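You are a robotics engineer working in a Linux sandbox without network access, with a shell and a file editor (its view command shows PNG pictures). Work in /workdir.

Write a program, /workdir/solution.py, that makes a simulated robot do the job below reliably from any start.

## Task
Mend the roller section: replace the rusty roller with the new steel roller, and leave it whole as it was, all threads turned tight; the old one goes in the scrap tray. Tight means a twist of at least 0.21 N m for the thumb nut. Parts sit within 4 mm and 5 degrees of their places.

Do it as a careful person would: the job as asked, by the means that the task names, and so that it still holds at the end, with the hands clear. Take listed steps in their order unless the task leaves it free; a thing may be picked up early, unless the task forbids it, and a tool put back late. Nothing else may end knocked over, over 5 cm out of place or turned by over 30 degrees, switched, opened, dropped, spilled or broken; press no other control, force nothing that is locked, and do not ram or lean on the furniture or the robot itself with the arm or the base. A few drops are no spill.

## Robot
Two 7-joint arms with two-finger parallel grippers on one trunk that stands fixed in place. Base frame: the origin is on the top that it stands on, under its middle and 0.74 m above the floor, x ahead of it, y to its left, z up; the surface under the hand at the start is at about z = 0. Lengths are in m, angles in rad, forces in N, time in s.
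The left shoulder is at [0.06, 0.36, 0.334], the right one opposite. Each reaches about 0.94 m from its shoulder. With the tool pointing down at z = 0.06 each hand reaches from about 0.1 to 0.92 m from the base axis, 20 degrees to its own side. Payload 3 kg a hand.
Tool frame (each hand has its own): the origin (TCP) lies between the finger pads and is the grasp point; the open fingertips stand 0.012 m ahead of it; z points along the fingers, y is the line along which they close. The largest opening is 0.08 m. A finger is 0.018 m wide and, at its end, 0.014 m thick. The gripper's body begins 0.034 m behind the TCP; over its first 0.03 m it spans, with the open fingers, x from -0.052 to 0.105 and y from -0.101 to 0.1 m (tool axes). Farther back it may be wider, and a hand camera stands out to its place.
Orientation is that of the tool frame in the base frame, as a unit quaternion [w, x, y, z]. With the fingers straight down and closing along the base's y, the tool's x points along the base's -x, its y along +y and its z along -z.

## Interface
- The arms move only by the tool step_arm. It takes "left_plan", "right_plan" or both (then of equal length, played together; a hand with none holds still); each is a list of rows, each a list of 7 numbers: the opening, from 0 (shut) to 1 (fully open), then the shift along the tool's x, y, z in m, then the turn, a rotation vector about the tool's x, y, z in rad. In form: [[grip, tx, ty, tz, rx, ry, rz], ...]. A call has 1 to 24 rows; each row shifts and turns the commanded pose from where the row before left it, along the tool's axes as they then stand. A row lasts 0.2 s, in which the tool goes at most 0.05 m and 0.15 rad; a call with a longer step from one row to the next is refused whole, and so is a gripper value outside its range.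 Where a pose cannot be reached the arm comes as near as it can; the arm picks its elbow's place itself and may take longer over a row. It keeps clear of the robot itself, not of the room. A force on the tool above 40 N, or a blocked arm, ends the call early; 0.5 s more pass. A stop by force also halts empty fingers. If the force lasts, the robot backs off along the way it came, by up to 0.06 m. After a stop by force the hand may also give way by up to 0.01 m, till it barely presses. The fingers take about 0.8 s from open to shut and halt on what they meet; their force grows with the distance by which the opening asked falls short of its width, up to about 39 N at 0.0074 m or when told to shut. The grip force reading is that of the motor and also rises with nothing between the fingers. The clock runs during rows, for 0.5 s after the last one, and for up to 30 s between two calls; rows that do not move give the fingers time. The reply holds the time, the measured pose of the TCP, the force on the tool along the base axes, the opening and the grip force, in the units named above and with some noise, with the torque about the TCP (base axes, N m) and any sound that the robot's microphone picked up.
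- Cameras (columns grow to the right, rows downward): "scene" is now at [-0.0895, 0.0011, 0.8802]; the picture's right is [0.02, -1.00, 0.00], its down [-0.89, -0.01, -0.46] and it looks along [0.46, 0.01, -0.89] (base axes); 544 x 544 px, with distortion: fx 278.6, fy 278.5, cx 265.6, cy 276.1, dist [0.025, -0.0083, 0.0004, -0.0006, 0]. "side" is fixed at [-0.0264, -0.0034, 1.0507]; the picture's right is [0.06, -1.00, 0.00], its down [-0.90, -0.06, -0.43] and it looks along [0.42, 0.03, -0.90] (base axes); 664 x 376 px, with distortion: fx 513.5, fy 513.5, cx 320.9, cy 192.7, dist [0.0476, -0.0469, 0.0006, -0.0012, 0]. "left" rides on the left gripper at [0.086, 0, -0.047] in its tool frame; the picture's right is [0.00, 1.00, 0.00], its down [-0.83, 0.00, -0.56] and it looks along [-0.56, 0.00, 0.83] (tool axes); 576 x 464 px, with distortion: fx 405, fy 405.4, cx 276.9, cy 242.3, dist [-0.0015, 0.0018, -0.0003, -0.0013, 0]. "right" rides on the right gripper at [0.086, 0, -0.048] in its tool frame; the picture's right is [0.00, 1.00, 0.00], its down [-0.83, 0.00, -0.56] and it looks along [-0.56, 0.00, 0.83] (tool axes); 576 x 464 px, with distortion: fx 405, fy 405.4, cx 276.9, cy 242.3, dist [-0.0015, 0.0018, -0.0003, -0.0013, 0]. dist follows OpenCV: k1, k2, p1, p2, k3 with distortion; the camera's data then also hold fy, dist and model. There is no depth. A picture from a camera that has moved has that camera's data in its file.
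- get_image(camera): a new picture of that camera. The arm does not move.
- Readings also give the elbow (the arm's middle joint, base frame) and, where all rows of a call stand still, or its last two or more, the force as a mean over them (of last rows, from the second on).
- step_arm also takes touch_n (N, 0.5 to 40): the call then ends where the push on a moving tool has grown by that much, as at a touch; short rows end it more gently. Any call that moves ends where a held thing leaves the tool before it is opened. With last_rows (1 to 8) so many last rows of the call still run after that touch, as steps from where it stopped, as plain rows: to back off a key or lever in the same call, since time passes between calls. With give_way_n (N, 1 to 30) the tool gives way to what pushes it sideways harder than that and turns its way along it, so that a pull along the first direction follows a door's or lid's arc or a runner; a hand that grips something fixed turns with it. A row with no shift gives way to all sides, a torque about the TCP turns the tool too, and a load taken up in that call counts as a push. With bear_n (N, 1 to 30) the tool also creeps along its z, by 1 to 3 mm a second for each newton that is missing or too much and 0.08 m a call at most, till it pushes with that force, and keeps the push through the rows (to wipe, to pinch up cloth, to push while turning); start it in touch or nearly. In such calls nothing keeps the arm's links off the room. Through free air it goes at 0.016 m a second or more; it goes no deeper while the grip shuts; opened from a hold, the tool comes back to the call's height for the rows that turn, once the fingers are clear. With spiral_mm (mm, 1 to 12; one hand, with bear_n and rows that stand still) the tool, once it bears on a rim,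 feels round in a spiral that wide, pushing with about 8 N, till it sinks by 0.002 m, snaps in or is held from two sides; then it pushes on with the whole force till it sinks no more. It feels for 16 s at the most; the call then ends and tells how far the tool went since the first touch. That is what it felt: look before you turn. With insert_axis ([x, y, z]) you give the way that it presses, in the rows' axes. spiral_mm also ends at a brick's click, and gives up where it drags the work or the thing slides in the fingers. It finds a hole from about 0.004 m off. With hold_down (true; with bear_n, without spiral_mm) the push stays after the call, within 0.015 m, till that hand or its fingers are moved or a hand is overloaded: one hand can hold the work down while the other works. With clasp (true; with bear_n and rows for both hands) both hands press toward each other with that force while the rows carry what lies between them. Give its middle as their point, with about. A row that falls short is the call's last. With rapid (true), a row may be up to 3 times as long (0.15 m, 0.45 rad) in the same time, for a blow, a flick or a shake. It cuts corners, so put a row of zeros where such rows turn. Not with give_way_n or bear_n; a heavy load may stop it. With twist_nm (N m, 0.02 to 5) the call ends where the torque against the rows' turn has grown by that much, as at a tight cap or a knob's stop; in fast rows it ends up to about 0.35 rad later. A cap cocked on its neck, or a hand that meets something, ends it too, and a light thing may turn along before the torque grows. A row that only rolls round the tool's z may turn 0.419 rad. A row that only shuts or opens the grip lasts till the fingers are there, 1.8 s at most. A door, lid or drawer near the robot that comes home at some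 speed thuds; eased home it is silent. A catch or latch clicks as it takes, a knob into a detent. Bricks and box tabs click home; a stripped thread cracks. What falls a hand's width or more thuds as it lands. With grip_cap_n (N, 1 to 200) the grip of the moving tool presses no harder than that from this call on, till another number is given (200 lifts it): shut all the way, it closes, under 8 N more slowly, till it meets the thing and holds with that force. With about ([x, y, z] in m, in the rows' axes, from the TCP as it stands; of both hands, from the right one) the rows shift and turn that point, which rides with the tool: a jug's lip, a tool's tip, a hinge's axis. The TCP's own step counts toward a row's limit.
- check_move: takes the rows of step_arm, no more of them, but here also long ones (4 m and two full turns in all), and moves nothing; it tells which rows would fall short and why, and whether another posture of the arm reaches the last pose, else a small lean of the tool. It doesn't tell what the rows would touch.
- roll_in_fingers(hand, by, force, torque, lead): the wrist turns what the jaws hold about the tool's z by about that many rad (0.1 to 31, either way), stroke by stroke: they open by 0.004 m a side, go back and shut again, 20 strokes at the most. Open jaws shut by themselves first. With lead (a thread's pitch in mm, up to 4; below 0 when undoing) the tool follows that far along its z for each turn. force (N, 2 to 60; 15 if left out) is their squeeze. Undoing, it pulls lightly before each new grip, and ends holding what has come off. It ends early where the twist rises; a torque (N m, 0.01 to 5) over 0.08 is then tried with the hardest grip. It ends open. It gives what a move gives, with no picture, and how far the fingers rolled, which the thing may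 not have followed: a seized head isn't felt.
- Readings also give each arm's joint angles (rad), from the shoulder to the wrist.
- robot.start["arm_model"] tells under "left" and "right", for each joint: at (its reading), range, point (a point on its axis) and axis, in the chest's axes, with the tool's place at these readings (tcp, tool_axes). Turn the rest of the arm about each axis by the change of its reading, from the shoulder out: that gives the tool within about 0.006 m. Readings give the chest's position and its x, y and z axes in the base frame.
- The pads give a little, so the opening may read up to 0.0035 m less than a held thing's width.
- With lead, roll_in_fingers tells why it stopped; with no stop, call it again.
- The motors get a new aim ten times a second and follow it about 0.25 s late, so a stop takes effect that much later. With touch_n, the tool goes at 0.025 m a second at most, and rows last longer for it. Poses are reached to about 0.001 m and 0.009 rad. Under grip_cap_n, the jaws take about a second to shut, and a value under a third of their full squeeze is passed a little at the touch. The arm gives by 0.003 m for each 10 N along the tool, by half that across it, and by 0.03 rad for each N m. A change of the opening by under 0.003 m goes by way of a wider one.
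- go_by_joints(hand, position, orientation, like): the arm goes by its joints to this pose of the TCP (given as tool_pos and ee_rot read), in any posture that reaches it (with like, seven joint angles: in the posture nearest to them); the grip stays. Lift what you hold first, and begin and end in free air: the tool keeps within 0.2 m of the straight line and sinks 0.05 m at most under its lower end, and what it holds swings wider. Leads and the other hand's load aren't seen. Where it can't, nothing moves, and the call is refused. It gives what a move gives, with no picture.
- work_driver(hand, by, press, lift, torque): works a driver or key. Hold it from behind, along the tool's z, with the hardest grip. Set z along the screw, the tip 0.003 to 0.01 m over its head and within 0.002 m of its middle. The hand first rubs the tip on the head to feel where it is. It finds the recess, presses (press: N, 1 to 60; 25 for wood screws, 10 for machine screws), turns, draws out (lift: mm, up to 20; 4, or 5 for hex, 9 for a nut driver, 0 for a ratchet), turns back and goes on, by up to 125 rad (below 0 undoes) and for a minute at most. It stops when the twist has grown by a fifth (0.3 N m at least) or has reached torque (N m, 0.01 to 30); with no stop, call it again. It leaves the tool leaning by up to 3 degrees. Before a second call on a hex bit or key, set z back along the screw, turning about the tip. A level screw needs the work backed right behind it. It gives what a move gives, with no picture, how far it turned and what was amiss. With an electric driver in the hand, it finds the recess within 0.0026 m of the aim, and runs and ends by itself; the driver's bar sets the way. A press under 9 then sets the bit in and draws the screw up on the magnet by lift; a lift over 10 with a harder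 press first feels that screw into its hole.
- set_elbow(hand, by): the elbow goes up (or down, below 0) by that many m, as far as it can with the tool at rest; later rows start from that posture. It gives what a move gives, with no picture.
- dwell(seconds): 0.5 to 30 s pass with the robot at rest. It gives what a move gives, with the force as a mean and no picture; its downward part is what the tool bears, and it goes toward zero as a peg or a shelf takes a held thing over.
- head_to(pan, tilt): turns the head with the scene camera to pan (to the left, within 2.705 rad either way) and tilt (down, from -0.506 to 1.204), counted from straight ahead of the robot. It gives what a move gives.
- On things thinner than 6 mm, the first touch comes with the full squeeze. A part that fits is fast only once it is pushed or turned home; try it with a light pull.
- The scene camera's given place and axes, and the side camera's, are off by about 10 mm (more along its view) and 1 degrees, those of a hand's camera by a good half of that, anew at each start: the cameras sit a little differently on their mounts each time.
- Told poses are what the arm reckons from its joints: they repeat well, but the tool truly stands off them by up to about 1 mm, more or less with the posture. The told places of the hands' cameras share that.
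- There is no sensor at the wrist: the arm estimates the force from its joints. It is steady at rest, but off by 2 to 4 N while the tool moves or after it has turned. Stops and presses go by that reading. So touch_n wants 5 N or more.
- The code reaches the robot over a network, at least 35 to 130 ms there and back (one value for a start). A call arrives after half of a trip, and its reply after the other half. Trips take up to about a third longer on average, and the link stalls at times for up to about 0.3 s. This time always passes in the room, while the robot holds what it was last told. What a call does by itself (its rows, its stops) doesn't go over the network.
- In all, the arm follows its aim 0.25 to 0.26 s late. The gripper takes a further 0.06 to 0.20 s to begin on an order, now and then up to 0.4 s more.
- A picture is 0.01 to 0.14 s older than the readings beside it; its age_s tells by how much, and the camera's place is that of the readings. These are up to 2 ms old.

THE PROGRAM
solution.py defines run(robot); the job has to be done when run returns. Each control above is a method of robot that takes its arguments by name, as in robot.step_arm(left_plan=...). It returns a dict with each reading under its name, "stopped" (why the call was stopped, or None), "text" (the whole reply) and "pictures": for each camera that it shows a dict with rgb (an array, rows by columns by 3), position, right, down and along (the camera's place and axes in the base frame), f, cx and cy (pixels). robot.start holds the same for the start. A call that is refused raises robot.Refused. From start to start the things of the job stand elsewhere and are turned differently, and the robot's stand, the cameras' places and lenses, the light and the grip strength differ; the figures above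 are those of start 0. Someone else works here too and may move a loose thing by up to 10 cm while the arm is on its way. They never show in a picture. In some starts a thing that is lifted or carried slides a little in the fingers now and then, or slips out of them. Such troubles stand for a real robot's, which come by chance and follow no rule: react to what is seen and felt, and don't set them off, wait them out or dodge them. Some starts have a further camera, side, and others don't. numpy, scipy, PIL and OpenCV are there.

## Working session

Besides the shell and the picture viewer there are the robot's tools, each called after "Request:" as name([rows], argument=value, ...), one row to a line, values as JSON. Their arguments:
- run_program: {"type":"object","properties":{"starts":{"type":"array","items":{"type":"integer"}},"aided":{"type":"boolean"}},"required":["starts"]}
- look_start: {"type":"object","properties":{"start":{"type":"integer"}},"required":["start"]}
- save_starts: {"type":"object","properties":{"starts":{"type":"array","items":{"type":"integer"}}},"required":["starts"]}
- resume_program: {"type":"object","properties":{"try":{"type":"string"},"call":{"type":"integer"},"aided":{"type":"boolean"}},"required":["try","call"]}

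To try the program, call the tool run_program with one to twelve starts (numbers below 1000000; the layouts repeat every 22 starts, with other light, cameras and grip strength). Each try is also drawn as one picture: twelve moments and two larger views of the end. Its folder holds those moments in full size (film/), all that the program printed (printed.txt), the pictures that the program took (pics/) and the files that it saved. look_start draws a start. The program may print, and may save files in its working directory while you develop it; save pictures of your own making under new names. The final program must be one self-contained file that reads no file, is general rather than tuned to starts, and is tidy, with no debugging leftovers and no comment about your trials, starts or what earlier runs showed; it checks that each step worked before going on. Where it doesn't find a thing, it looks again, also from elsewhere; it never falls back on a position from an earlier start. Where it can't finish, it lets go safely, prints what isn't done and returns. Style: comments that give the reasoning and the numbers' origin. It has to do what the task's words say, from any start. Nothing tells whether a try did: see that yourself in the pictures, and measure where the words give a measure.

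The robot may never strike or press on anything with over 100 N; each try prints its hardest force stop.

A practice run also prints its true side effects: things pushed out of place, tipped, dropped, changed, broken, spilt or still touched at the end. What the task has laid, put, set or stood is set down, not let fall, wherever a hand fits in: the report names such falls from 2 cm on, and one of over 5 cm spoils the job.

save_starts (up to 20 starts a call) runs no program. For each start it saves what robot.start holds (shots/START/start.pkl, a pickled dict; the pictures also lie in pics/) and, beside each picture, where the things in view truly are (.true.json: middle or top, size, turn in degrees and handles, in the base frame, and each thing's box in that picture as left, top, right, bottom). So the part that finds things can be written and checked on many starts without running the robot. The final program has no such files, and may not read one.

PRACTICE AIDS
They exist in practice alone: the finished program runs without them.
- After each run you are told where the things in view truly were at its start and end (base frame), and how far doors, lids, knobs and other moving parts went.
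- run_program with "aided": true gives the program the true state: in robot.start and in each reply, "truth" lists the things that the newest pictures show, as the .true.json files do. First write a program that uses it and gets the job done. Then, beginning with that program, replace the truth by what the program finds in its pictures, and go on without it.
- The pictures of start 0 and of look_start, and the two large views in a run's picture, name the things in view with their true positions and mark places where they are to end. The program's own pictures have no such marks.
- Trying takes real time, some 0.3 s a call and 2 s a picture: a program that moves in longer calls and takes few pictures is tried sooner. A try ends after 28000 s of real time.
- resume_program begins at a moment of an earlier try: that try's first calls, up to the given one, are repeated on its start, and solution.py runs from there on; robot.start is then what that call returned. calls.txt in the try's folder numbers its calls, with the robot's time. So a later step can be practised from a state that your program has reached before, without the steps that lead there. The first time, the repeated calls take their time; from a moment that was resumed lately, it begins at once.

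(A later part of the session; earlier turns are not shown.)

View /workdir/v/a.png

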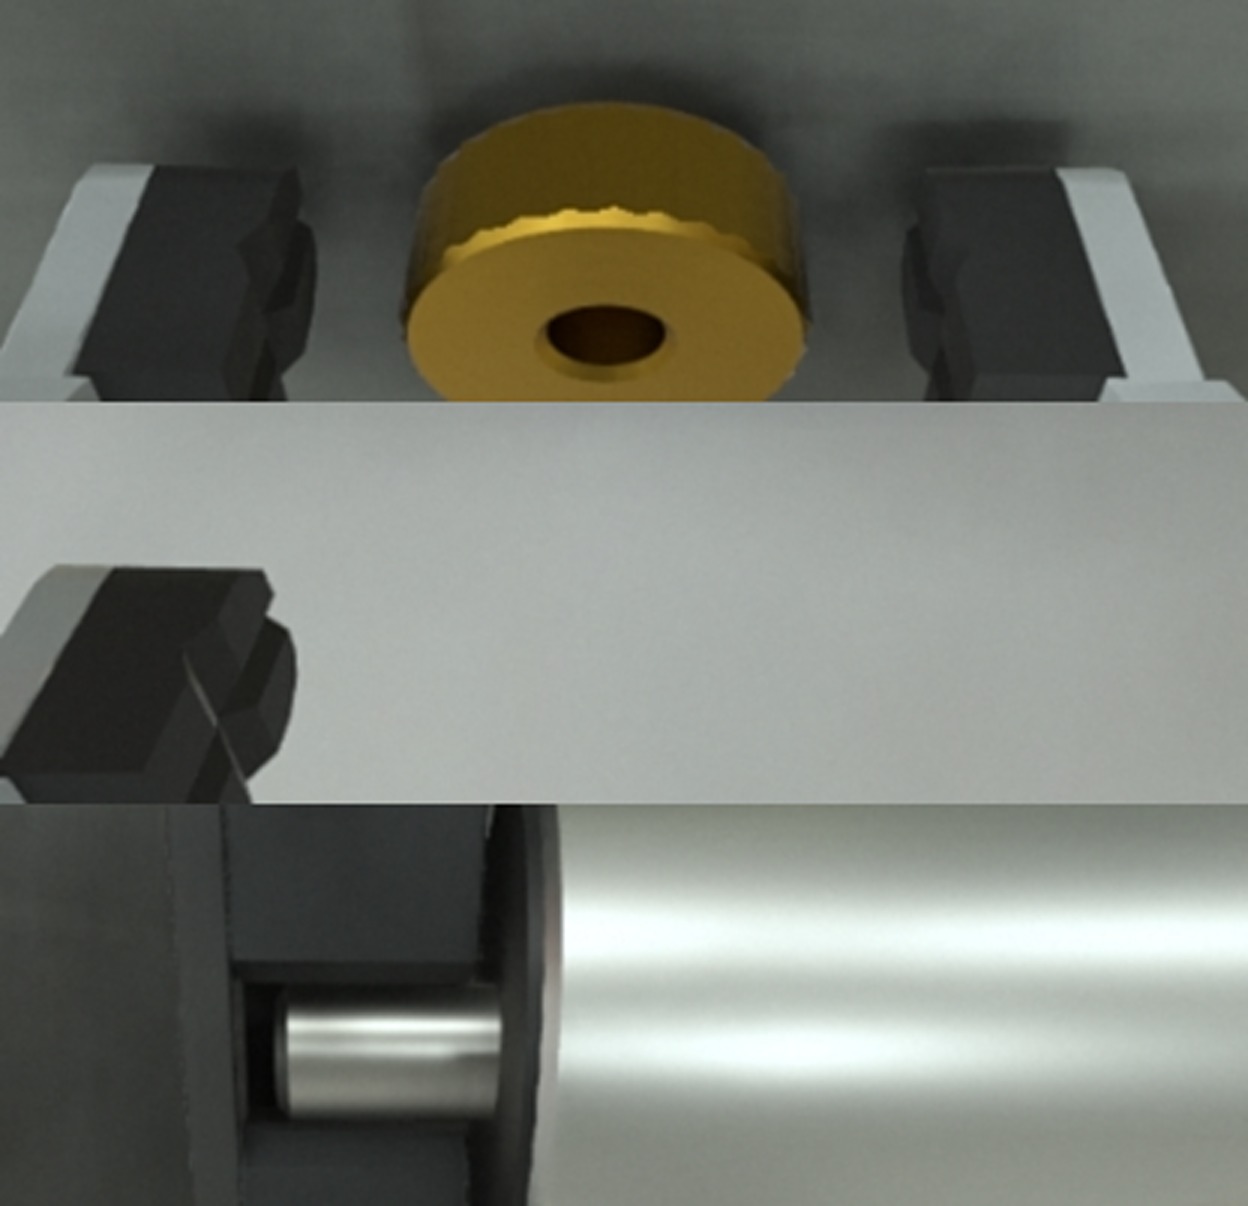

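```bash
cd /workdir; cat > lib1.py <<'E'
import numpy as np, cv2, pickle
from scipy.spatial.transform import Rotation

def turn(vector):
    return Rotation.from_rotvec(vector).as_matrix()
def about_z(angle):
    return turn([0,0,angle])
def wrap(a):
    return (a+np.pi)%(2*np.pi)-np.pi
DOWN=np.diag([-1.0,1.0,-1.0])
def axes(yaw,lean=(0,0)):
    return about_z(yaw)@DOWN@turn([lean[0],lean[1],0])

class Arm:
    def __init__(self,robot,side):
        self.robot,self.side=robot,side
        self.sign=1 if side=='left' else -1
        self.shoulder=np.array(robot.start['arm_model'][side]['point'][1])+robot.start['chest position']
        self.read(robot.start); self.grip=min(1.0,self.gap/0.08)
    def read(self,reply):
        self.reply=reply
        w,x,y,z=reply[self.side+'_ee_rot']
        self.pos=np.array(reply[self.side+'_tool_pos']); self.R=Rotation.from_quat([x,y,z,w]).as_matrix()
        self.gap=reply[self.side+'_finger_gap']; self.joints=np.array(reply[self.side+'_joint angles'])
        self.force=np.array(reply[self.side+'_wrist_force'])
        yaw=np.arctan2(-self.R[0,1],self.R[1,1])
        rough=self.bearing(self.pos)+self.sign*self.joints[6]
        self.yaw=rough+wrap(yaw-rough)
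        self.lean=Rotation.from_matrix(axes(self.yaw).T@self.R).as_rotvec()[:2]
    def bearing(self,p):
        return np.arctan2(p[1]-self.shoulder[1],p[0]-self.shoulder[0])
    def wind(self,p,yaw):
        mid=self.bearing(p)-self.sign*0.785
        return mid+wrap(yaw-mid)
    def play(self,rows,**o):
        for i in range(0,len(rows),24):
            rep=self.robot.step_arm(**{self.side+'_plan':[[float(v) for v in r] for r in rows[i:i+24]]},**o)
            self.read(rep)
            if rep['stopped']:
                print('STOPPED',rep['stopped']); return rep['stopped']
    def rows(self,way,step=0.045,rate=0.14):
        p,yaw,lean=self.pos,self.yaw,self.lean
        R=self.R; at=p; out=[]
        for q,y2,l2 in way:
            q=np.array(q,float); l2=np.array(l2,float)
            n=int(np.ceil(max(np.linalg.norm(q-p)/step,np.hypot(y2-yaw,np.linalg.norm(l2-lean))/rate,1)))
            for k in range(1,n+1):
                s=k/n
                pk=p+(q-p)*s; Rk=axes(yaw+(y2-yaw)*s,lean+(l2-lean)*s)
                out.append([self.grip,*(R.T@(pk-at)),*Rotation.from_matrix(R.T@Rk).as_rotvec()])
                at,R=pk,Rk
            p,yaw,lean=q,y2,l2
        return out
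    def go(self,p,yaw=None,lean=(0,0),grip=None,step=0.045,**o):
        if grip is not None: self.grip=grip
        yaw=self.yaw if yaw is None else self.wind(p,yaw)
        p=np.array(p,float)
        way=[]
        a,b=self.pos-self.shoulder,p-self.shoulder
        least=min(np.hypot(*a[:2]),np.hypot(*b[:2]),0.34)
        ts=np.linspace(0,1,7)[1:-1]
        if min(np.hypot(*(a+(b-a)*t)[:2]) for t in ts)<least-0.005:
            for t in ts:
                m=a+(b-a)*t; m[:2]*=max(1,least/np.hypot(*m[:2]))
                way.append((m+self.shoulder,self.yaw+(yaw-self.yaw)*t,self.lean+(np.array(lean)-self.lean)*t))
        return self.play(self.rows(way+[(p,yaw,lean)],step),**o)
    def jaws(self,grip,hold=1):
        self.grip=grip
        return self.play([[grip,0,0,0,0,0,0]]*(1+hold))
    def home(self):
        self.go([self.pos[0],self.pos[1],max(self.pos[2],0.36)])
        self.go(self.shoulder*[1,1,0]+[0.225,self.sign*0.39,0.36],self.sign*1.05)
    def log(self,tag):
        print(tag,self.side,'t',self.reply['t'],self.pos,'yaw %.3f'%self.yaw,np.round(self.lean,3),'F',self.force,'gap',self.gap,self.reply[self.side+'_finger_force'],'q',self.joints)
E
cat > ex8.py <<'E'
def run(robot):
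    A={s:Arm(robot,s) for s in ('left','right')}
    DATA=[]
    def shot(cam,tag):
        r=robot.get_image(camera=cam)
        a=A.get(cam)
        DATA.append(dict(tag=tag,cam=cam,pic=r['pictures'][cam],truth=r['truth'],pos=None if a is None else a.pos,R=None if a is None else a.R,gap=None if a is None else a.gap))
        if a: a.log(tag)
        return r['truth']
    for a in A.values(): a.home(); a.log('home')
    robot.head_to(pan=0,tilt=1.1)
    T=shot('scene','survey')
    fr=[t for t in T if t['name']=='roller section frame'][0]
    c=np.array(fr['centre'])*[1,1,0]; phi=np.radians(fr['yaw']+90)
    def newr(T):
        return [t for t in T if t['name']=='steel roller' and t['centre'][2]<0.04]
    new=newr(T+robot.start['truth'])[0]
    a=A['right' if c[1]>0 else 'left']
    F=lambda u,v,z: c+about_z(phi)@[u,v,z]
    a.go(F(-0.02,0,0.33),phi); shot(a.side,'cal')
    v=-a.sign*0.114
    a.go(F(0,v*0.8,0.19),phi-a.sign*1.57); shot(a.side,'cal')
    a.go(F(0,v,0.13),phi); shot(a.side,'cal')
    a.go(F(0,v*0.8,0.17),phi-a.sign*3.14); shot(a.side,'cal')
    a.go(F(0,v*0.5,0.2),phi+a.sign*0.7); shot(a.side,'cal')
    a.go(F(0,v,0.11),phi); shot(a.side,'cal')
    p=np.array(new['centre']); 
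    b=A['right'] if np.hypot(*(p-A['right'].shoulder)[:2])<0.82 else A['left']
    if b is not a: a.home()
    def plan(new):
        p=np.array(new['centre']); psi=np.radians(new['yaw'])
        if np.cos(psi-b.bearing(p))<0: psi+=np.pi
        return p-0.035*np.array([np.cos(psi),np.sin(psi),0]),psi
    g,psi=plan(new)
    back=-np.array([np.cos(psi),np.sin(psi),0])
    b.go([b.pos[0],b.pos[1],max(0.2,b.pos[2])])
    b.go(g*[1,1,0]+back*0.08+[0,0,0.28],psi); T=shot(b.side,'roller far')
    if newr(T): g,psi=plan(newr(T)[0]); back=-np.array([np.cos(psi),np.sin(psi),0])
    b.go(g+back*0.02+[0,0,0.11],psi); T=shot(b.side,'roller near')
    if newr(T): g,psi=plan(newr(T)[0])
    rows=b.rows([(g+[0,0,0.003],b.wind(g,psi),(0,0)),(g+[0.3,0.3,0.1],b.wind(g,psi),(0,0))],step=1,rate=3)
    r=robot.check_move(**{b.side+'_plan':[[float(x) for x in r] for r in rows]}); print({k:v for k,v in r.items() if k!='truth'})
    b.go(g+[0,0,0.05],psi,grip=0.8)
    b.go(g+[0,0,0.003],psi,step=0.01); b.log('at'); print(g,psi)
    b.jaws(0,2); b.log('shut')
    b.go(b.pos+[0,0,0.08],step=0.02); b.jaws(0,3); T=shot(b.side,'held'); print(newr(T+[]),[t for t in T if t['name']=='steel roller' and t['centre'][2]>0.06])
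    b.go(b.pos*[1,1,0]+[0,0,0.115])
    k=F(-0.0375,0,0.115); y=phi+np.pi/2 if b.side=='right' else phi-np.pi/2
    b.go(k-0.035*np.array([np.cos(y),np.sin(y),0]),y,step=0.03); T=shot(b.side,'held over');print([t for t in T if t['name']=='steel roller' and t['centre'][2]>0.06])
    shot('scene','held over')
    pickle.dump(DATA,open('data.pkl','wb'))
E
cat lib1.py ex8.py > solution.py
```

```text
(no output)
```

Request:
run_program(starts=[1,4,5,13,19,21], aided=true)

```text
start 1: the program ran to its end; ended at 64 s after 39 calls; force stops 0; side effects: none; picture: runs/010_start1/film.png
truly, at the start (base frame, m): roller section frame middle [0.283, -0.036, 0.039], turned -94.0 degrees; steel roller middle [0.171, -0.028, 0.045], turned -94.0 degrees; steel roller middle [0.202, 0.291, 0.028], turned -104.0 degrees; steel roller middle [0.321, -0.039, 0.045], turned -94.0 degrees; steel roller middle [0.396, -0.044, 0.045], turned -94.0 degrees; yellow keeper bar middle [0.292, 0.078, 0.057], turned -94.0 degrees; yellow keeper bar middle [0.275, -0.15, 0.057], turned -94.0 degrees; thumb nut middle [0.292, 0.078, 0.072], turned -94.0 degrees; thumb nut middle [0.275, -0.15, 0.072], turned -94.0 degrees; rusty roller middle [0.246, -0.033, 0.045], turned -94.0 degrees; scrap tray top [0.265, -0.365, 0.004], turned -90.0 degrees; leaflet middle [0.582, -0.101, 0.133], turned -87.0 degrees; scrap tray middle [0.265, -0.365, 0.02], turned -90.0 degrees; tool box lid middle [0.689, 0.42, 0.167], turned to -0.0 degrees (shut 0.0, open 105.0); safety goggles middle [0.68, -0.57, 0.037], turned -65.0 degrees
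truly, at the end (base frame, m): roller section frame middle [0.283, -0.036, 0.039], turned -94.0 degrees; steel roller middle [0.171, -0.028, 0.045], turned -94.0 degrees; steel roller middle [0.202, 0.291, 0.028], turned -104.0 degrees; steel roller middle [0.321, -0.039, 0.045], turned -94.0 degrees; steel roller middle [0.396, -0.044, 0.045], turned -94.0 degrees; yellow keeper bar middle [0.292, 0.078, 0.057], turned -94.0 degrees; yellow keeper bar middle [0.275, -0.15, 0.057], turned -94.0 degrees; thumb nut middle [0.292, 0.078, 0.072], turned -94.0 degrees; thumb nut middle [0.275, -0.15, 0.072], turned -94.0 degrees; rusty roller middle [0.246, -0.033, 0.045], turned -94.0 degrees; scrap tray top [0.265, -0.365, 0.004], turned -90.0 degrees; scrap tray middle [0.265, -0.365, 0.02], turned -90.0 degrees; leaflet middle [0.582, -0.101, 0.133], turned -87.0 degrees; roller cradle middle [0.202, 0.291, 0.01], turned -104.0 degrees
truly, parts that move: tool box lid turns from 0 (shut) to 105 (open) degrees: -0 at the start, -0 to -0 on the way, -0 at the end
54 [-0.006  0.006] F [ 2.  -3.  -0.7] gap 0.08 0.0 q [-0.55  -0.351 -0.461  2.332 -0.162  1.136  0.136]
cal left t 15.4 [ 0.2608 -0.0346  0.3312] yaw -0.070 [0. 0.] F [-1.7 -0.6  0.8] gap 0.08 0.2 q [ 0.534 -0.363  0.531  2.405  0.208  1.063  0.864]
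cal left t 18.4 [ 0.2764 -0.1269  0.1894] yaw -1.646 [0.    0.003] F [0.1 1.1 0. ] gap 0.08 0.0 q [ 0.611  0.185  0.543  2.267 -0.147  0.721 -0.389]
cal left t 22.3 [ 0.2759 -0.1505  0.1314] yaw -0.066 [ 0.006 -0.   ] F [-0.8 -1.2  1.2] gap 0.08 0.1 q [ 0.876  0.339  0.29   2.211 -0.162  0.606  1.216]
cal left t 27.6 [ 0.2757 -0.1267  0.1699] yaw -3.212 [ 0.006 -0.002] F [ 0.2  1.6 -1.6] gap 0.08 0.1 q [ 0.333  0.291  0.817  2.265 -0.328  0.705 -1.827]
cal left t 34.5 [ 0.2791 -0.0931  0.2006] yaw 0.635 [ 0.007 -0.002] F [-0.8 -0.8  1.1] gap 0.08 0.0 q [ 0.651  0.066  0.468  2.372 -0.051  0.703  1.791]
cal left t 36.5 [ 0.2752 -0.1496  0.1096] yaw -0.074 [-0.002  0.008] F [-1.3  0.   1.9] gap 0.08 0.0 q [ 0.688  0.421  0.468  2.197 -0.326  0.593  1.321]
roller far right t 51.5 [0.1751 0.1659 0.2784] yaw 1.294 [0.004 0.005] F [ 1.   0.4 -0.2] gap 0.08 0.1 q [ 0.606  0.047  0.756  2.169 -0.044  0.944  0.094]
roller near right t 52.4 [0.1752 0.1657 0.2783] yaw 1.291 [0.003 0.002] F [0.  1.  0.5] gap 0.08 0.1 q [ 0.606  0.045  0.756  2.173 -0.042  0.939  0.094]
{'stopped': None, 'text': 'right hand would fall short: row 1, 2 (row 1: the arm would meet the other arm; short by 0.263 m and 0.035 rad; no clear posture reaches the last pose from here)', 'right hand would fall short': 'row 1, 2 (row 1: the arm would meet the other arm; short by 0.263 m and 0.035 rad; no clear posture reaches the last pose from here)', 'pictures': {}}
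at right t 55.5 [0.1752 0.1668 0.2771] yaw 1.291 [0.003 0.002] F [1.2 1.8 0.8] gap 0.064 0.0 q [ 0.607  0.051  0.756  2.171 -0.047  0.937  0.098]
[0.19353273 0.25703965 0.028     ] 1.3264502315156903
shut right t 57.2 [0.1752 0.1668 0.2771] yaw 1.291 [0.003 0.002] F [1.3 1.8 0.8] gap 0.0 34.9 q [ 0.607  0.051  0.756  2.171 -0.047  0.937  0.098]
held right t 59.4 [0.1753 0.1667 0.2783] yaw 1.291 [0.003 0.002] F [1.5 2.1 0.8] gap 0.0 34.9 q [ 0.607  0.049  0.756  2.169 -0.045  0.939  0.096]
[{'name': 'steel roller', 'centre': [0.202, 0.291, 0.028], 'size': [0.236, 0.04, 0.04], 'yaw': -104.0, 'tilt': 0, 'foot_top_z': [0.008, 0.048]}] []
held over right t 63.4 [ 0.243  -0.0682  0.1148] yaw 1.501 [-0.003 -0.008] F [1.1 1.2 0.8] gap 0.0 34.5 q [ 0.391 -0.12   0.681  2.899  0.253  0.34  -0.67 ]
[]

start 4: the program ran to its end; ended at 56 s after 35 calls; force stops 0; side effects: none; picture: runs/010_start4/film.png
truly, at the start (base frame, m): roller section frame middle [0.276, 0.13, 0.039], turned -81.0 degrees; steel roller middle [0.165, 0.113, 0.045], turned -81.0 degrees; steel roller middle [0.256, 0.428, 0.028], turned -56.0 degrees; steel roller middle [0.313, 0.136, 0.045], turned -81.0 degrees; steel roller middle [0.387, 0.147, 0.045], turned -81.0 degrees; yellow keeper bar middle [0.259, 0.243, 0.057], turned -81.0 degrees; yellow keeper bar middle [0.293, 0.017, 0.057], turned -81.0 degrees; thumb nut middle [0.259, 0.243, 0.072], turned -81.0 degrees; thumb nut middle [0.293, 0.017, 0.072], turned -81.0 degrees; rusty roller middle [0.239, 0.124, 0.045], turned -81.0 degrees; scrap tray top [0.265, -0.215, 0.004], turned -90.0 degrees; leaflet middle [0.64, 0.072, 0.133], turned -74.0 degrees; tool box lid middle [0.689, 0.57, 0.167], turned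 to -0.0 degrees (shut 0.0, open 105.0); roller cradle middle [0.256, 0.428, 0.01], turned -56.0 degrees; tool box middle [0.69, 0.57, 0.062], turned -92.0 degrees
truly, at the end (base frame, m): roller section frame middle [0.276, 0.13, 0.039], turned -81.0 degrees; steel roller middle [0.165, 0.113, 0.045], turned -81.0 degrees; steel roller middle [0.256, 0.428, 0.028], turned -56.0 degrees; steel roller middle [0.313, 0.136, 0.045], turned -81.0 degrees; steel roller middle [0.387, 0.147, 0.045], turned -81.0 degrees; yellow keeper bar middle [0.259, 0.243, 0.057], turned -81.0 degrees; yellow keeper bar middle [0.293, 0.017, 0.057], turned -81.0 degrees; thumb nut middle [0.259, 0.243, 0.072], turned -81.0 degrees; thumb nut middle [0.293, 0.017, 0.072], turned -81.0 degrees; rusty roller middle [0.239, 0.124, 0.045], turned -81.0 degrees; scrap tray top [0.265, -0.215, 0.004], turned -90.0 degrees; scrap tray middle [0.265, -0.215, 0.02], turned -90.0 degrees; roller cradle middle [0.256, 0.428, 0.01], turned -56.0 degrees; leaflet middle [0.64, 0.072, 0.133], turned -74.0 degrees
truly, parts that move: tool box lid turns from 0 (shut) to 105 (open) degrees: -0 at the start, -0 to -0 on the way, -0 at the end
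 0.004] F [ 1.6 -3.3  0.3] gap 0.0801 0.1 q [-0.211 -0.442 -0.756  2.323 -0.323  1.175  0.262]
cal right t 16.4 [0.258  0.126  0.3276] yaw 0.154 [0.004 0.002] F [ 1.1 -0.6 -0.8] gap 0.0801 0.1 q [ 0.607 -0.072  0.567  2.152  0.045  1.054  0.997]
cal right t 19.6 [0.2623 0.2208 0.1903] yaw 1.728 [0. 0.] F [-0.8  2.3  1. ] gap 0.0801 0.0 q [ 0.642  0.449  0.637  1.946 -0.347  0.859 -0.265]
cal right t 22.8 [0.2584 0.2422 0.1305] yaw 0.156 [ 0.002 -0.004] F [ 1.5 -1.   0.7] gap 0.0801 0.0 q [ 0.967  0.541  0.305  1.887 -0.237  0.749  1.251]
cal right t 28.1 [0.2618 0.2194 0.1688] yaw 3.302 [0.004 0.   ] F [-0.7  3.7  1.2] gap 0.0801 0.0 q [ 0.41   0.606  0.899  1.943 -0.611  0.887 -1.677]
cal right t 35.2 [0.2676 0.1867 0.1997] yaw -0.553 [0.002 0.001] F [ 0.2 -1.9 -0.6] gap 0.0801 0.1 q [ 0.895  0.286  0.323  2.07  -0.122  0.803  1.843]
cal right t 37.1 [0.2574 0.243  0.1112] yaw 0.162 [-0.002 -0.004] F [-0.1 -0.9  0.9] gap 0.0801 0.1 q [ 0.901  0.592  0.375  1.883 -0.316  0.721  1.295]
roller far right t 41.9 [0.3198 0.333  0.2793] yaw 2.168 [-0.007  0.004] F [-0.3  3.2  0. ] gap 0.0801 0.0 q [ 0.78   0.791  0.682  1.185 -0.478  1.33  -0.74 ]
roller near right t 44.5 [0.2935 0.3741 0.1654] yaw 2.163 [0.005 0.002] F [-0.3  2.9 -0.5] gap 0.0801 0.2 q [ 0.672  1.326  1.281  1.038 -1.216  1.456 -0.508]
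{'stopped': None, 'text': 'right hand would fall short: row 1, 2 (row 1: the arm would meet the other arm; short by 0.138 m and 0.0 rad; no clear posture reaches the last pose from here)', 'right hand would fall short': 'row 1, 2 (row 1: the arm would meet the other arm; short by 0.138 m and 0.0 rad; no clear posture reaches the last pose from here)', 'pictures': {}}
at right t 47.0 [0.2933 0.3741 0.1653] yaw 2.163 [0.005 0.002] F [-0.1  2.9 -1.1] gap 0.0641 0.0 q [ 0.672  1.326  1.281  1.04  -1.216  1.454 -0.508]
[0.27557175 0.39898368 0.028     ] 2.1642082724729685
shut right t 48.8 [0.2934 0.3741 0.1652] yaw 2.163 [0.005 0.002] F [ 0.   2.8 -1.1] gap 0.0 29.9 q [ 0.672  1.326  1.281  1.04  -1.216  1.454 -0.508]
held right t 51.9 [0.2938 0.374  0.2454] yaw 2.163 [-0.003 -0.005] F [-1.3  3.9  0.3] gap 0.0 30.0 q [ 0.707  1.225  1.304  0.956 -1.134  1.56  -0.548]
[{'name': 'steel roller', 'centre': [0.256, 0.428, 0.028], 'size': [0.236, 0.04, 0.04], 'yaw': -56.0, 'tilt': 0, 'foot_top_z': [0.008, 0.048]}] []
held over right t 55.9 [0.2448 0.0894 0.1154] yaw 1.734 [0.003 0.   ] F [-0.8  2.4 -0.3] gap 0.0 30.4 q [-0.241  1.134  1.415  2.334 -1.342  1.168  0.278]
[]

start 5: the program ran to its end; ended at 55 s after 35 calls; force stops 0; side effects: rs roller1 is still touched; picture: runs/010_start5/film.png
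truly, at the start (base frame, m): roller section frame middle [0.385, 0.057, 0.039], turned -102.0 degrees; steel roller middle [0.275, 0.079, 0.045], turned -102.0 degrees; steel roller middle [0.32, 0.354, 0.028], turned -66.0 degrees; steel roller middle [0.422, 0.049, 0.045], turned -102.0 degrees; steel roller middle [0.496, 0.034, 0.045], turned -102.0 degrees; yellow keeper bar middle [0.408, 0.169, 0.057], turned -102.0 degrees; yellow keeper bar middle [0.363, -0.055, 0.057], turned -102.0 degrees; thumb nut middle [0.408, 0.169, 0.072], turned -102.0 degrees; thumb nut middle [0.363, -0.055, 0.072], turned -102.0 degrees; rusty roller middle [0.349, 0.064, 0.045], turned -102.0 degrees; scrap tray top [0.265, -0.265, 0.004], turned -90.0 degrees; leaflet middle [0.687, -0.035, 0.133], turned -90.0 degrees; tool box lid middle [0.689, 0.52, 0.167], turned to -0.0 degrees (shut 0.0, open 105.0); roller cradle middle [0.32, 0.354, 0.01], turned -66.0 degrees; safety goggles middle [0.68, -0.47, 0.037], turned -65.0 degrees; tool box middle [0.69, 0.52, 0.062], turned -92.0 degrees
truly, at the end (base frame, m): roller section frame middle [0.385, 0.057, 0.039], turned -102.0 degrees; steel roller middle [0.275, 0.079, 0.045], turned -102.0 degrees; steel roller middle [0.347, 0.065, 0.111], turned -102.0 degrees; steel roller middle [0.422, 0.049, 0.045], turned -102.0 degrees; steel roller middle [0.496, 0.034, 0.045], turned -102.0 degrees; yellow keeper bar middle [0.408, 0.169, 0.057], turned -102.0 degrees; yellow keeper bar middle [0.363, -0.055, 0.057], turned -102.0 degrees; thumb nut middle [0.408, 0.169, 0.072], turned -102.0 degrees; thumb nut middle [0.363, -0.055, 0.072], turned -102.0 degrees; rusty roller middle [0.349, 0.064, 0.045], turned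 -102.0 degrees; scrap tray top [0.265, -0.265, 0.004], turned -90.0 degrees; scrap tray middle [0.265, -0.265, 0.02], turned -90.0 degrees; roller cradle middle [0.32, 0.353, 0.01], turned -66.0 degrees; leaflet middle [0.687, -0.035, 0.133], turned -90.0 degrees
truly, parts that move: tool box lid turns from 0 (shut) to 105 (open) degrees: -0 at the start, -0 to -0 on the way, -0 at the end
3664 0.0602 0.3289] yaw -0.214 [0.001 0.006] F [-0.3  0.3  0. ] gap 0.08 0.0 q [ 0.295 -0.094  0.63   2.168  0.07   1.052  1.105]
cal right t 19.8 [0.4038 0.1461 0.1897] yaw 1.368 [0.007 0.001] F [-1.5  2.4 -2.1] gap 0.08 0.0 q [ 0.347  0.449  0.672  1.96  -0.375  0.853 -0.145]
cal right t 22.8 [0.4093 0.1684 0.1301] yaw -0.216 [0.001 0.008] F [ 0.4 -0.1  1. ] gap 0.08 0.0 q [ 0.675  0.545  0.33   1.887 -0.241  0.754  1.354]
cal right t 28.1 [0.4034 0.1458 0.1689] yaw 2.935 [0.001 0.01 ] F [-1.8  5.5 -3.1] gap 0.08 0.1 q [ 0.11   0.627  0.944  1.948 -0.663  0.904 -1.536]
cal right t 35.1 [0.3964 0.113  0.1999] yaw -0.916 [0.003 0.005] F [ 1.  -1.3  1. ] gap 0.08 0.0 q [ 0.606  0.279  0.356  2.086 -0.127  0.799  1.953]
cal right t 37.0 [0.4086 0.1681 0.1095] yaw -0.204 [ 0.004 -0.004] F [ 0.2 -0.4  0.5] gap 0.08 0.0 q [ 0.59   0.604  0.422  1.883 -0.365  0.731  1.426]
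roller far right t 42.1 [0.3661 0.2495 0.2801] yaw 1.991 [ 0.004 -0.   ] F [-1.5  3.8 -4. ] gap 0.08 0.1 q [ 0.431  0.623  0.866  1.553 -0.501  1.197 -0.602]
roller near right t 43.6 [0.3425 0.3034 0.1383] yaw 1.987 [0.001 0.002] F [-1.4  4.2 -3.5] gap 0.08 0.0 q [ 0.63   0.913  0.735  1.429 -0.66   1.052 -0.485]
{'stopped': None, 'text': 'right hand would fall short: row 2 (row 2: the arm is stretched; short by 0.36 m and 0.0 rad; no clear posture reaches the last pose from here)', 'right hand would fall short': 'row 2 (row 2: the arm is stretched; short by 0.36 m and 0.0 rad; no clear posture reaches the last pose from here)', 'pictures': {}}
at right t 46.4 [0.3336 0.3224 0.0309] yaw 1.996 [-0.004  0.   ] F [-0.9  3.4 -1.9] gap 0.0639 0.1 q [ 0.745  1.127  0.635  1.288 -0.714  0.955 -0.478]
[0.33423578 0.32202591 0.028     ] 1.9896753472735356
shut right t 48.0 [0.3341 0.3223 0.0309] yaw 1.997 [ 0.    -0.007] F [-0.7  4.9 -4. ] gap 0.0397 44.3 q [ 0.74   1.124  0.635  1.297 -0.716  0.942 -0.478]
held right t 50.7 [0.334  0.3225 0.1106] yaw 1.997 [-0.     0.007] F [-0.9  3.3 -6.5] gap 0.0397 44.7 q [ 0.698  1.002  0.709  1.332 -0.686  1.061 -0.482]
[] [{'name': 'steel roller', 'centre': [0.319, 0.354, 0.107], 'size': [0.236, 0.04, 0.04], 'yaw': -66.0, 'tilt': 1, 'foot_top_z': [0.085, 0.129]}]
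held over right t 54.9 [0.3401 0.0317 0.1141] yaw 1.360 [-0.008  0.001] F [-0.3  2.8 -6.4] gap 0.0397 44.7 q [ 0.08   0.318  0.813  2.443 -0.454  0.525 -0.091]
[{'name': 'steel roller', 'centre': [0.347, 0.065, 0.111], 'size': [0.236, 0.04, 0.04], 'yaw': -102.0, 'tilt': 0, 'foot_top_z': [0.09, 0.132]}]

start 13: the program ran to its end; ended at 49 s after 35 calls; force stops 0; side effects: none; picture: runs/010_start13/film.png
truly, at the start (base frame, m): roller section frame middle [0.362, 0.07, 0.039], turned -88.0 degrees; steel roller middle [0.25, 0.065, 0.045], turned -88.0 degrees; steel roller middle [0.22, 0.329, 0.028], turned -125.0 degrees; steel roller middle [0.399, 0.072, 0.045], turned -88.0 degrees; steel roller middle [0.474, 0.075, 0.045], turned -88.0 degrees; yellow keeper bar middle [0.357, 0.184, 0.057], turned -88.0 degrees; yellow keeper bar middle [0.367, -0.044, 0.057], turned -88.0 degrees; thumb nut middle [0.357, 0.184, 0.072], turned -88.0 degrees; thumb nut middle [0.367, -0.044, 0.072], turned -88.0 degrees; rusty roller middle [0.324, 0.069, 0.045], turned -88.0 degrees; scrap tray top [0.265, -0.265, 0.004], turned -90.0 degrees; tool box lid middle [0.689, 0.52, 0.167], turned to -0.0 degrees (shut 0.0, open 105.0); leaflet middle [0.696, 0.02, 0.133], turned -88.0 degrees; tool box middle [0.69, 0.52, 0.062], turned -92.0 degrees; safety goggles middle [0.68, -0.47, 0.037], turned -65.0 degrees
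truly, at the end (base frame, m): roller section frame middle [0.362, 0.07, 0.039], turned -88.0 degrees; steel roller middle [0.25, 0.065, 0.045], turned -88.0 degrees; steel roller middle [0.22, 0.329, 0.028], turned -125.0 degrees; steel roller middle [0.399, 0.072, 0.045], turned -88.0 degrees; steel roller middle [0.474, 0.075, 0.045], turned -88.0 degrees; yellow keeper bar middle [0.357, 0.184, 0.057], turned -88.0 degrees; yellow keeper bar middle [0.367, -0.044, 0.057], turned -88.0 degrees; thumb nut middle [0.357, 0.184, 0.072], turned -88.0 degrees; thumb nut middle [0.367, -0.044, 0.072], turned -88.0 degrees; rusty roller middle [0.324, 0.069, 0.045], turned -88.0 degrees; scrap tray top [0.265, -0.265, 0.004], turned -90.0 degrees; scrap tray middle [0.265, -0.265, 0.02], turned -90.0 degrees; roller cradle middle [0.22, 0.329, 0.01], turned -125.0 degrees; leaflet middle [0.696, 0.02, 0.133], turned -88.0 degrees
truly, parts that move: tool box lid turns from 0 (shut) to 105 (open) degrees: -0 at the start, -0 to -0 on the way, -0 at the end
.3 -0.2 -0.2] gap 0.0801 0.1 q [-0.45  -0.368 -0.543  2.328 -0.211  1.141  0.18 ]
cal right t 15.1 [0.3409 0.0707 0.3313] yaw 0.034 [-0.002 -0.006] F [-0.6 -0.6  1.1] gap 0.0801 0.0 q [ 0.312 -0.127  0.661  2.189  0.087  1.051  0.894]
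cal right t 18.1 [0.3585 0.1605 0.1904] yaw 1.608 [-0.004 -0.001] F [-0.4 -1.6  2.8] gap 0.0801 0.1 q [ 0.384  0.422  0.703  2.005 -0.36   0.838 -0.318]
cal right t 21.9 [0.358  0.1835 0.1295] yaw 0.032 [0.004 0.   ] F [ 0.3 -1.1  0.8] gap 0.0801 0.0 q [ 0.73   0.515  0.356  1.944 -0.264  0.731  1.208]
cal right t 27.2 [0.3578 0.1601 0.1716] yaw 3.182 [ 0.002 -0.002] F [ 0.4 -0.6  3. ] gap 0.0801 0.0 q [ 0.15   0.597  0.967  1.993 -0.635  0.887 -1.719]
cal right t 34.1 [0.3606 0.1271 0.1987] yaw -0.673 [-0.003 -0.003] F [ 0.3 -0.4 -1.1] gap 0.0801 0.2 q [ 0.648  0.258  0.38   2.121 -0.141  0.782  1.791]
cal right t 35.9 [0.3579 0.1837 0.1103] yaw 0.036 [0.006 0.002] F [ 0.2 -1.   0.6] gap 0.0801 0.0 q [ 0.637  0.578  0.452  1.934 -0.372  0.717  1.274]
roller far right t 38.5 [0.233  0.2147 0.2495] yaw 0.605 [-0.003 -0.003] F [-1.2  0.5  2.1] gap 0.0801 0.0 q [ 0.627  0.307  0.695  1.972 -0.239  0.942  0.834]
roller near right t 39.3 [0.2332 0.2156 0.2483] yaw 0.603 [-0.004  0.001] F [-0.8 -0.1  3.4] gap 0.0801 0.1 q [ 0.628  0.312  0.693  1.969 -0.243  0.942  0.838]
{'stopped': None, 'text': 'right hand would fall short: row 1, 2 (row 1: the arm would meet the other arm; short by 0.234 m and 0.349 rad; no clear posture reaches the last pose from here)', 'right hand would fall short': 'row 1, 2 (row 1: the arm would meet the other arm; short by 0.234 m and 0.349 rad; no clear posture reaches the last pose from here)', 'pictures': {}}
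at right t 41.5 [0.2322 0.2155 0.2471] yaw 0.614 [-0.004 -0.001] F [-0.4 -0.4  2.9] gap 0.0641 0.1 q [ 0.628  0.312  0.695  1.97  -0.244  0.939  0.831]
[0.19992482 0.30032968 0.028     ] 0.959931088596881
shut right t 43.2 [0.2323 0.2164 0.2474] yaw 0.614 [-0.004 -0.001] F [0.  0.  2.2] gap 0.0 26.2 q [ 0.63   0.316  0.693  1.967 -0.246  0.941  0.833]
held right t 45.4 [0.2323 0.2164 0.2474] yaw 0.614 [-0.004 -0.001] F [-0.1 -0.2  2. ] gap 0.0 26.5 q [ 0.63   0.316  0.693  1.967 -0.246  0.941  0.833]
[{'name': 'steel roller', 'centre': [0.22, 0.329, 0.028], 'size': [0.236, 0.04, 0.04], 'yaw': -125.0, 'tilt': 0, 'foot_top_z': [0.008, 0.048]}] []
held over right t 48.8 [0.3252 0.0336 0.1146] yaw 1.608 [0.006 0.   ] F [1.2 1.3 3.2] gap 0.0 26.7 q [ 0.105  0.293  0.817  2.47  -0.461  0.508 -0.298]
[]

start 19: the program ran to its end; ended at 62 s after 38 calls; force stops 0; side effects: rs roller1 is still touched; picture: runs/010_start19/film.png
truly, at the start (base frame, m): roller section frame middle [0.23, 0.064, 0.039], turned -85.0 degrees; steel roller middle [0.118, 0.054, 0.045], turned -85.0 degrees; steel roller middle [0.455, 0.361, 0.02], turned 43.0 degrees; steel roller middle [0.267, 0.067, 0.045], turned -85.0 degrees; steel roller middle [0.342, 0.074, 0.045], turned -85.0 degrees; yellow keeper bar middle [0.219, 0.177, 0.057], turned -85.0 degrees; yellow keeper bar middle [0.24, -0.05, 0.057], turned -85.0 degrees; thumb nut middle [0.219, 0.177, 0.072], turned -85.0 degrees; thumb nut middle [0.24, -0.05, 0.072], turned -85.0 degrees; rusty roller middle [0.192, 0.06, 0.045], turned -85.0 degrees; scrap tray top [0.265, -0.265, 0.004], turned -90.0 degrees; leaflet middle [0.658, -0.034, 0.133], turned -84.0 degrees; tool box lid middle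 [0.689, 0.52, 0.167], turned to -0.0 degrees (shut 0.0, open 105.0); roller cradle middle [0.25, 0.36, 0.01], turned -90.0 degrees; tool box middle [0.69, 0.52, 0.062], turned -92.0 degrees
truly, at the end (base frame, m): roller section frame middle [0.23, 0.064, 0.039], turned -85.0 degrees; steel roller middle [0.118, 0.054, 0.045], turned -85.0 degrees; steel roller middle [0.194, 0.061, 0.112], turned -85.0 degrees; steel roller middle [0.267, 0.067, 0.045], turned -85.0 degrees; steel roller middle [0.342, 0.074, 0.045], turned -85.0 degrees; yellow keeper bar middle [0.219, 0.177, 0.057], turned -85.0 degrees; yellow keeper bar middle [0.24, -0.05, 0.057], turned -85.0 degrees; thumb nut middle [0.219, 0.177, 0.072], turned -85.0 degrees; thumb nut middle [0.24, -0.05, 0.072], turned -85.0 degrees; rusty roller middle [0.192, 0.06, 0.045], turned -85.0 degrees; scrap tray top [0.265, -0.265, 0.004], turned -90.0 degrees; roller cradle middle [0.25, 0.36, 0.01], turned -90.0 degrees; scrap tray middle [0.265, -0.265, 0.02], turned -90.0 degrees; black spacer middle [0.304, -1.06, 0.04], turned -90.0 degrees
truly, parts that move: tool box lid turns from 0 (shut) to 105 (open) degrees: -0 at the start, -0 to -0 on the way, -0 at the end
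2] F [ 1.3 -2.4 -0.3] gap 0.08 0.1 q [-0.499 -0.365 -0.501  2.33  -0.19   1.14   0.159]
home right t 9.6 [ 0.2859 -0.749   0.3596] yaw -1.050 [ 0.002 -0.001] F [-1.4  0.8 -0.8] gap 0.08 0.0 q [-0.335 -0.401 -0.644  2.332 -0.264  1.148  0.22 ]
cal right t 15.8 [0.2101 0.0625 0.3302] yaw 0.090 [ 0.004 -0.006] F [ 1.4  1.2 -0.5] gap 0.08 0.1 q [ 0.525 -0.375  0.661  2.388  0.251  1.07   0.939]
cal right t 19.6 [0.222  0.1547 0.1913] yaw 1.651 [-0.004 -0.002] F [3.2 1.9 1.3] gap 0.08 0.1 q [ 0.593  0.22   0.675  2.243 -0.201  0.735 -0.244]
cal right t 22.6 [0.2204 0.1772 0.1295] yaw 0.082 [-0.004 -0.004] F [0.9 1.4 0.6] gap 0.08 0.1 q [ 0.909  0.37   0.367  2.183 -0.227  0.62   1.356]
cal right t 27.8 [0.2223 0.1549 0.1713] yaw 3.240 [ 0.002 -0.004] F [3.7 2.5 1.2] gap 0.08 0.0 q [ 0.29   0.38   0.977  2.234 -0.466  0.744 -1.651]
cal right t 34.6 [0.2243 0.1212 0.1987] yaw -0.620 [-0.002 -0.006] F [-0.1  0.4 -0.7] gap 0.08 0.1 q [ 0.691  0.093  0.55   2.349 -0.082  0.716  1.923]
cal right t 36.5 [0.2193 0.177  0.11  ] yaw 0.098 [0.004 0.006] F [ 1.6 -0.7  0.2] gap 0.08 0.0 q [ 0.735  0.454  0.534  2.166 -0.384  0.62   1.445]
roller far left t 48.1 [0.3696 0.2822 0.2804] yaw 0.756 [-0.008  0.003] F [ 1.  -1.   0.7] gap 0.08 0.1 q [ 0.023 -0.686  0.23   2.827  0.173  1.002  0.864]
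roller near left t 49.6 [0.4161 0.3223 0.13  ] yaw 0.745 [0.003 0.003] F [ 1.3 -0.3 -0.2] gap 0.08 0.1 q [-0.099 -0.126  0.222  2.861  0.08   0.405  0.792]
{'stopped': None, 'text': 'every row is in reach', 'every row is in reach': '', 'pictures': {}}
at left t 52.2 [0.4296 0.3369 0.0231] yaw 0.754 [0.002 0.001] F [ 1.5 -0.8  1.9] gap 0.064 0.0 q [-0.035  0.319  0.045  2.761 -0.209  0.061  0.97 ]
[0.42940262 0.33713006 0.02      ] 0.7504915783575618
shut left t 54.3 [0.43   0.3372 0.0231] yaw 0.754 [0.002 0.001] F [1.5 0.3 2. ] gap 0.0393 42.0 q [-0.033  0.319  0.042  2.761 -0.209  0.061  0.97 ]
held left t 57.0 [0.4292 0.3371 0.1028] yaw 0.754 [ 0.001 -0.002] F [ 1.3 -0.7 -3.1] gap 0.0393 41.8 q [-0.131  0.007  0.192  2.82  -0.007  0.311  0.824]
[] [{'name': 'steel roller', 'centre': [0.455, 0.361, 0.1], 'size': [0.236, 0.04, 0.04], 'yaw': 43.0, 'tilt': 0, 'foot_top_z': [0.079, 0.12]}]
held over left t 62.3 [0.1913 0.0958 0.1154] yaw -1.480 [-0.002  0.007] F [ 0.2 -0.6 -3.2] gap 0.0393 41.8 q [ 0.492 -0.291  0.803  3.023  0.569  0.387 -0.742]
[{'name': 'steel roller', 'centre': [0.194, 0.061, 0.112], 'size': [0.236, 0.04, 0.04], 'yaw': -85.0, 'tilt': 0, 'foot_top_z': [0.091, 0.133]}]

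start 21: the program ran to its end; ended at 67 s after 39 calls; force stops 0; side effects: rs roller1 is still touched; picture: runs/010_start21/film.png
truly, at the start (base frame, m): roller section frame middle [0.394, -0.027, 0.039], turned -91.0 degrees; steel roller middle [0.281, -0.024, 0.045], turned -91.0 degrees; steel roller middle [0.136, 0.16, 0.02], turned -90.0 degrees; steel roller middle [0.431, -0.027, 0.045], turned -91.0 degrees; steel roller middle [0.506, -0.029, 0.045], turned -91.0 degrees; yellow keeper bar middle [0.396, 0.087, 0.057], turned -91.0 degrees; yellow keeper bar middle [0.391, -0.14, 0.057], turned -91.0 degrees; thumb nut middle [0.396, 0.087, 0.072], turned -91.0 degrees; thumb nut middle [0.391, -0.14, 0.072], turned -91.0 degrees; rusty roller middle [0.356, -0.026, 0.045], turned -91.0 degrees; scrap tray top [0.265, -0.365, 0.004], turned -90.0 degrees; leaflet middle [0.684, -0.108, 0.133], turned -86.0 degrees; safety goggles middle [0.68, -0.57, 0.037], turned -65.0 degrees; scrap tray middle [0.265, -0.365, 0.02], turned -90.0 degrees; tool box lid middle [0.689, 0.42, 0.167], turned to -0.0 degrees (shut 0.0, open 105.0)
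truly, at the end (base frame, m): roller section frame middle [0.394, -0.027, 0.039], turned -91.0 degrees; steel roller middle [0.281, -0.024, 0.045], turned -91.0 degrees; steel roller middle [0.356, -0.027, 0.113], turned -91.0 degrees; steel roller middle [0.431, -0.027, 0.045], turned -91.0 degrees; steel roller middle [0.506, -0.029, 0.045], turned -91.0 degrees; yellow keeper bar middle [0.396, 0.087, 0.057], turned -91.0 degrees; yellow keeper bar middle [0.391, -0.14, 0.057], turned -91.0 degrees; thumb nut middle [0.396, 0.087, 0.072], turned -91.0 degrees; thumb nut middle [0.391, -0.14, 0.072], turned -91.0 degrees; rusty roller middle [0.356, -0.026, 0.045], turned -91.0 degrees; scrap tray top [0.265, -0.365, 0.004], turned -90.0 degrees; leaflet middle [0.684, -0.108, 0.133], turned -86.0 degrees; scrap tray middle [0.265, -0.365, 0.02], turned -90.0 degrees; roller cradle middle [0.25, 0.26, 0.01], turned -90.0 degrees
truly, parts that move: tool box lid turns from 0 (shut) to 105 (open) degrees: -0 at the start, -0 to -0 on the way, -0 at the end
 0.004 -0.002] F [-0.1 -1.  -0.3] gap 0.08 0.0 q [ 0.447 -0.161  0.421  2.236  0.075  1.049  0.815]
cal left t 19.8 [ 0.3919 -0.1179  0.1895] yaw -1.593 [0.001 0.004] F [-4.3  3.2  1.4] gap 0.08 0.1 q [ 0.49   0.321  0.489  2.08  -0.211  0.791 -0.485]
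cal left t 23.7 [ 0.3925 -0.1415  0.1296] yaw -0.014 [0.002 0.002] F [-0.8 -0.2  0.8] gap 0.08 0.0 q [ 0.784  0.449  0.204  2.026 -0.136  0.679  1.059]
cal left t 29.0 [ 0.392  -0.1179  0.1707] yaw -3.160 [0.004 0.006] F [-5.5  2.4  0.2] gap 0.08 0.0 q [ 0.208  0.438  0.784  2.08  -0.445  0.791 -1.894]
cal left t 35.9 [ 0.3929 -0.0841  0.1995] yaw 0.683 [-0.002  0.006] F [ 1.5 -2.7  0. ] gap 0.08 0.1 q [ 0.654  0.206  0.276  2.182 -0.073  0.764  1.66 ]
cal left t 37.8 [ 0.392  -0.1417  0.1095] yaw -0.022 [-0.    -0.006] F [ 0.7 -0.6  0.7] gap 0.08 0.1 q [ 0.665  0.506  0.325  2.023 -0.267  0.649  1.143]
roller far right t 54.4 [0.1389 0.0456 0.2801] yaw 1.568 [0.    0.003] F [-1.4 -0.1 -2.4] gap 0.08 0.1 q [ 0.801 -0.4    0.569  2.567  0.262  0.937 -0.393]
roller near right t 56.1 [0.1358 0.1046 0.13  ] yaw 1.574 [ 0.    -0.003] F [-1.8 -0.3 -2.3] gap 0.08 0.0 q [ 7.260e-01  1.820e-01  6.540e-01  2.498e+00 -2.270e-01  5.080e-01
 -2.000e-03]
{'stopped': None, 'text': 'right hand would fall short: row 2 (row 2: the arm is stretched; short by 0.07 m and 0.0 rad; no clear posture reaches the last pose from here)', 'right hand would fall short': 'row 2 (row 2: the arm is stretched; short by 0.07 m and 0.0 rad; no clear posture reaches the last pose from here)', 'pictures': {}}
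at right t 58.9 [0.1365 0.1258 0.0223] yaw 1.568 [-0.    -0.003] F [-1.3  0.7 -0.8] gap 0.064 0.1 q [ 0.946  0.531  0.379  2.354 -0.592  0.339  0.274]
[0.136 0.125 0.02 ] 1.5707963267948966
shut right t 60.5 [0.1363 0.1251 0.0227] yaw 1.568 [-0.    -0.006] F [-1.8  1.8 -0.8] gap 0.0394 44.7 q [ 0.946  0.529  0.379  2.356 -0.593  0.337  0.276]
held right t 63.3 [0.1365 0.1252 0.1027] yaw 1.571 [0.    0.006] F [-1.5  1.2 -6.4] gap 0.0394 45.0 q [ 0.789  0.318  0.583  2.414 -0.374  0.494  0.11 ]
[] [{'name': 'steel roller', 'centre': [0.137, 0.159, 0.1], 'size': [0.236, 0.04, 0.04], 'yaw': -90.0, 'tilt': 124, 'foot_top_z': [0.071, 0.128]}]
held over right t 66.8 [ 0.3568 -0.0616  0.1157] yaw 1.555 [ 0.001 -0.001] F [-0.9  1.5 -6.7] gap 0.0394 45.2 q [ 0.283  0.084  0.487  2.663 -0.099  0.403 -0.695]
[{'name': 'steel roller', 'centre': [0.357, -0.028, 0.113], 'size': [0.236, 0.04, 0.04], 'yaw': -91.0, 'tilt': 124, 'foot_top_z': [0.085, 0.141]}]
```

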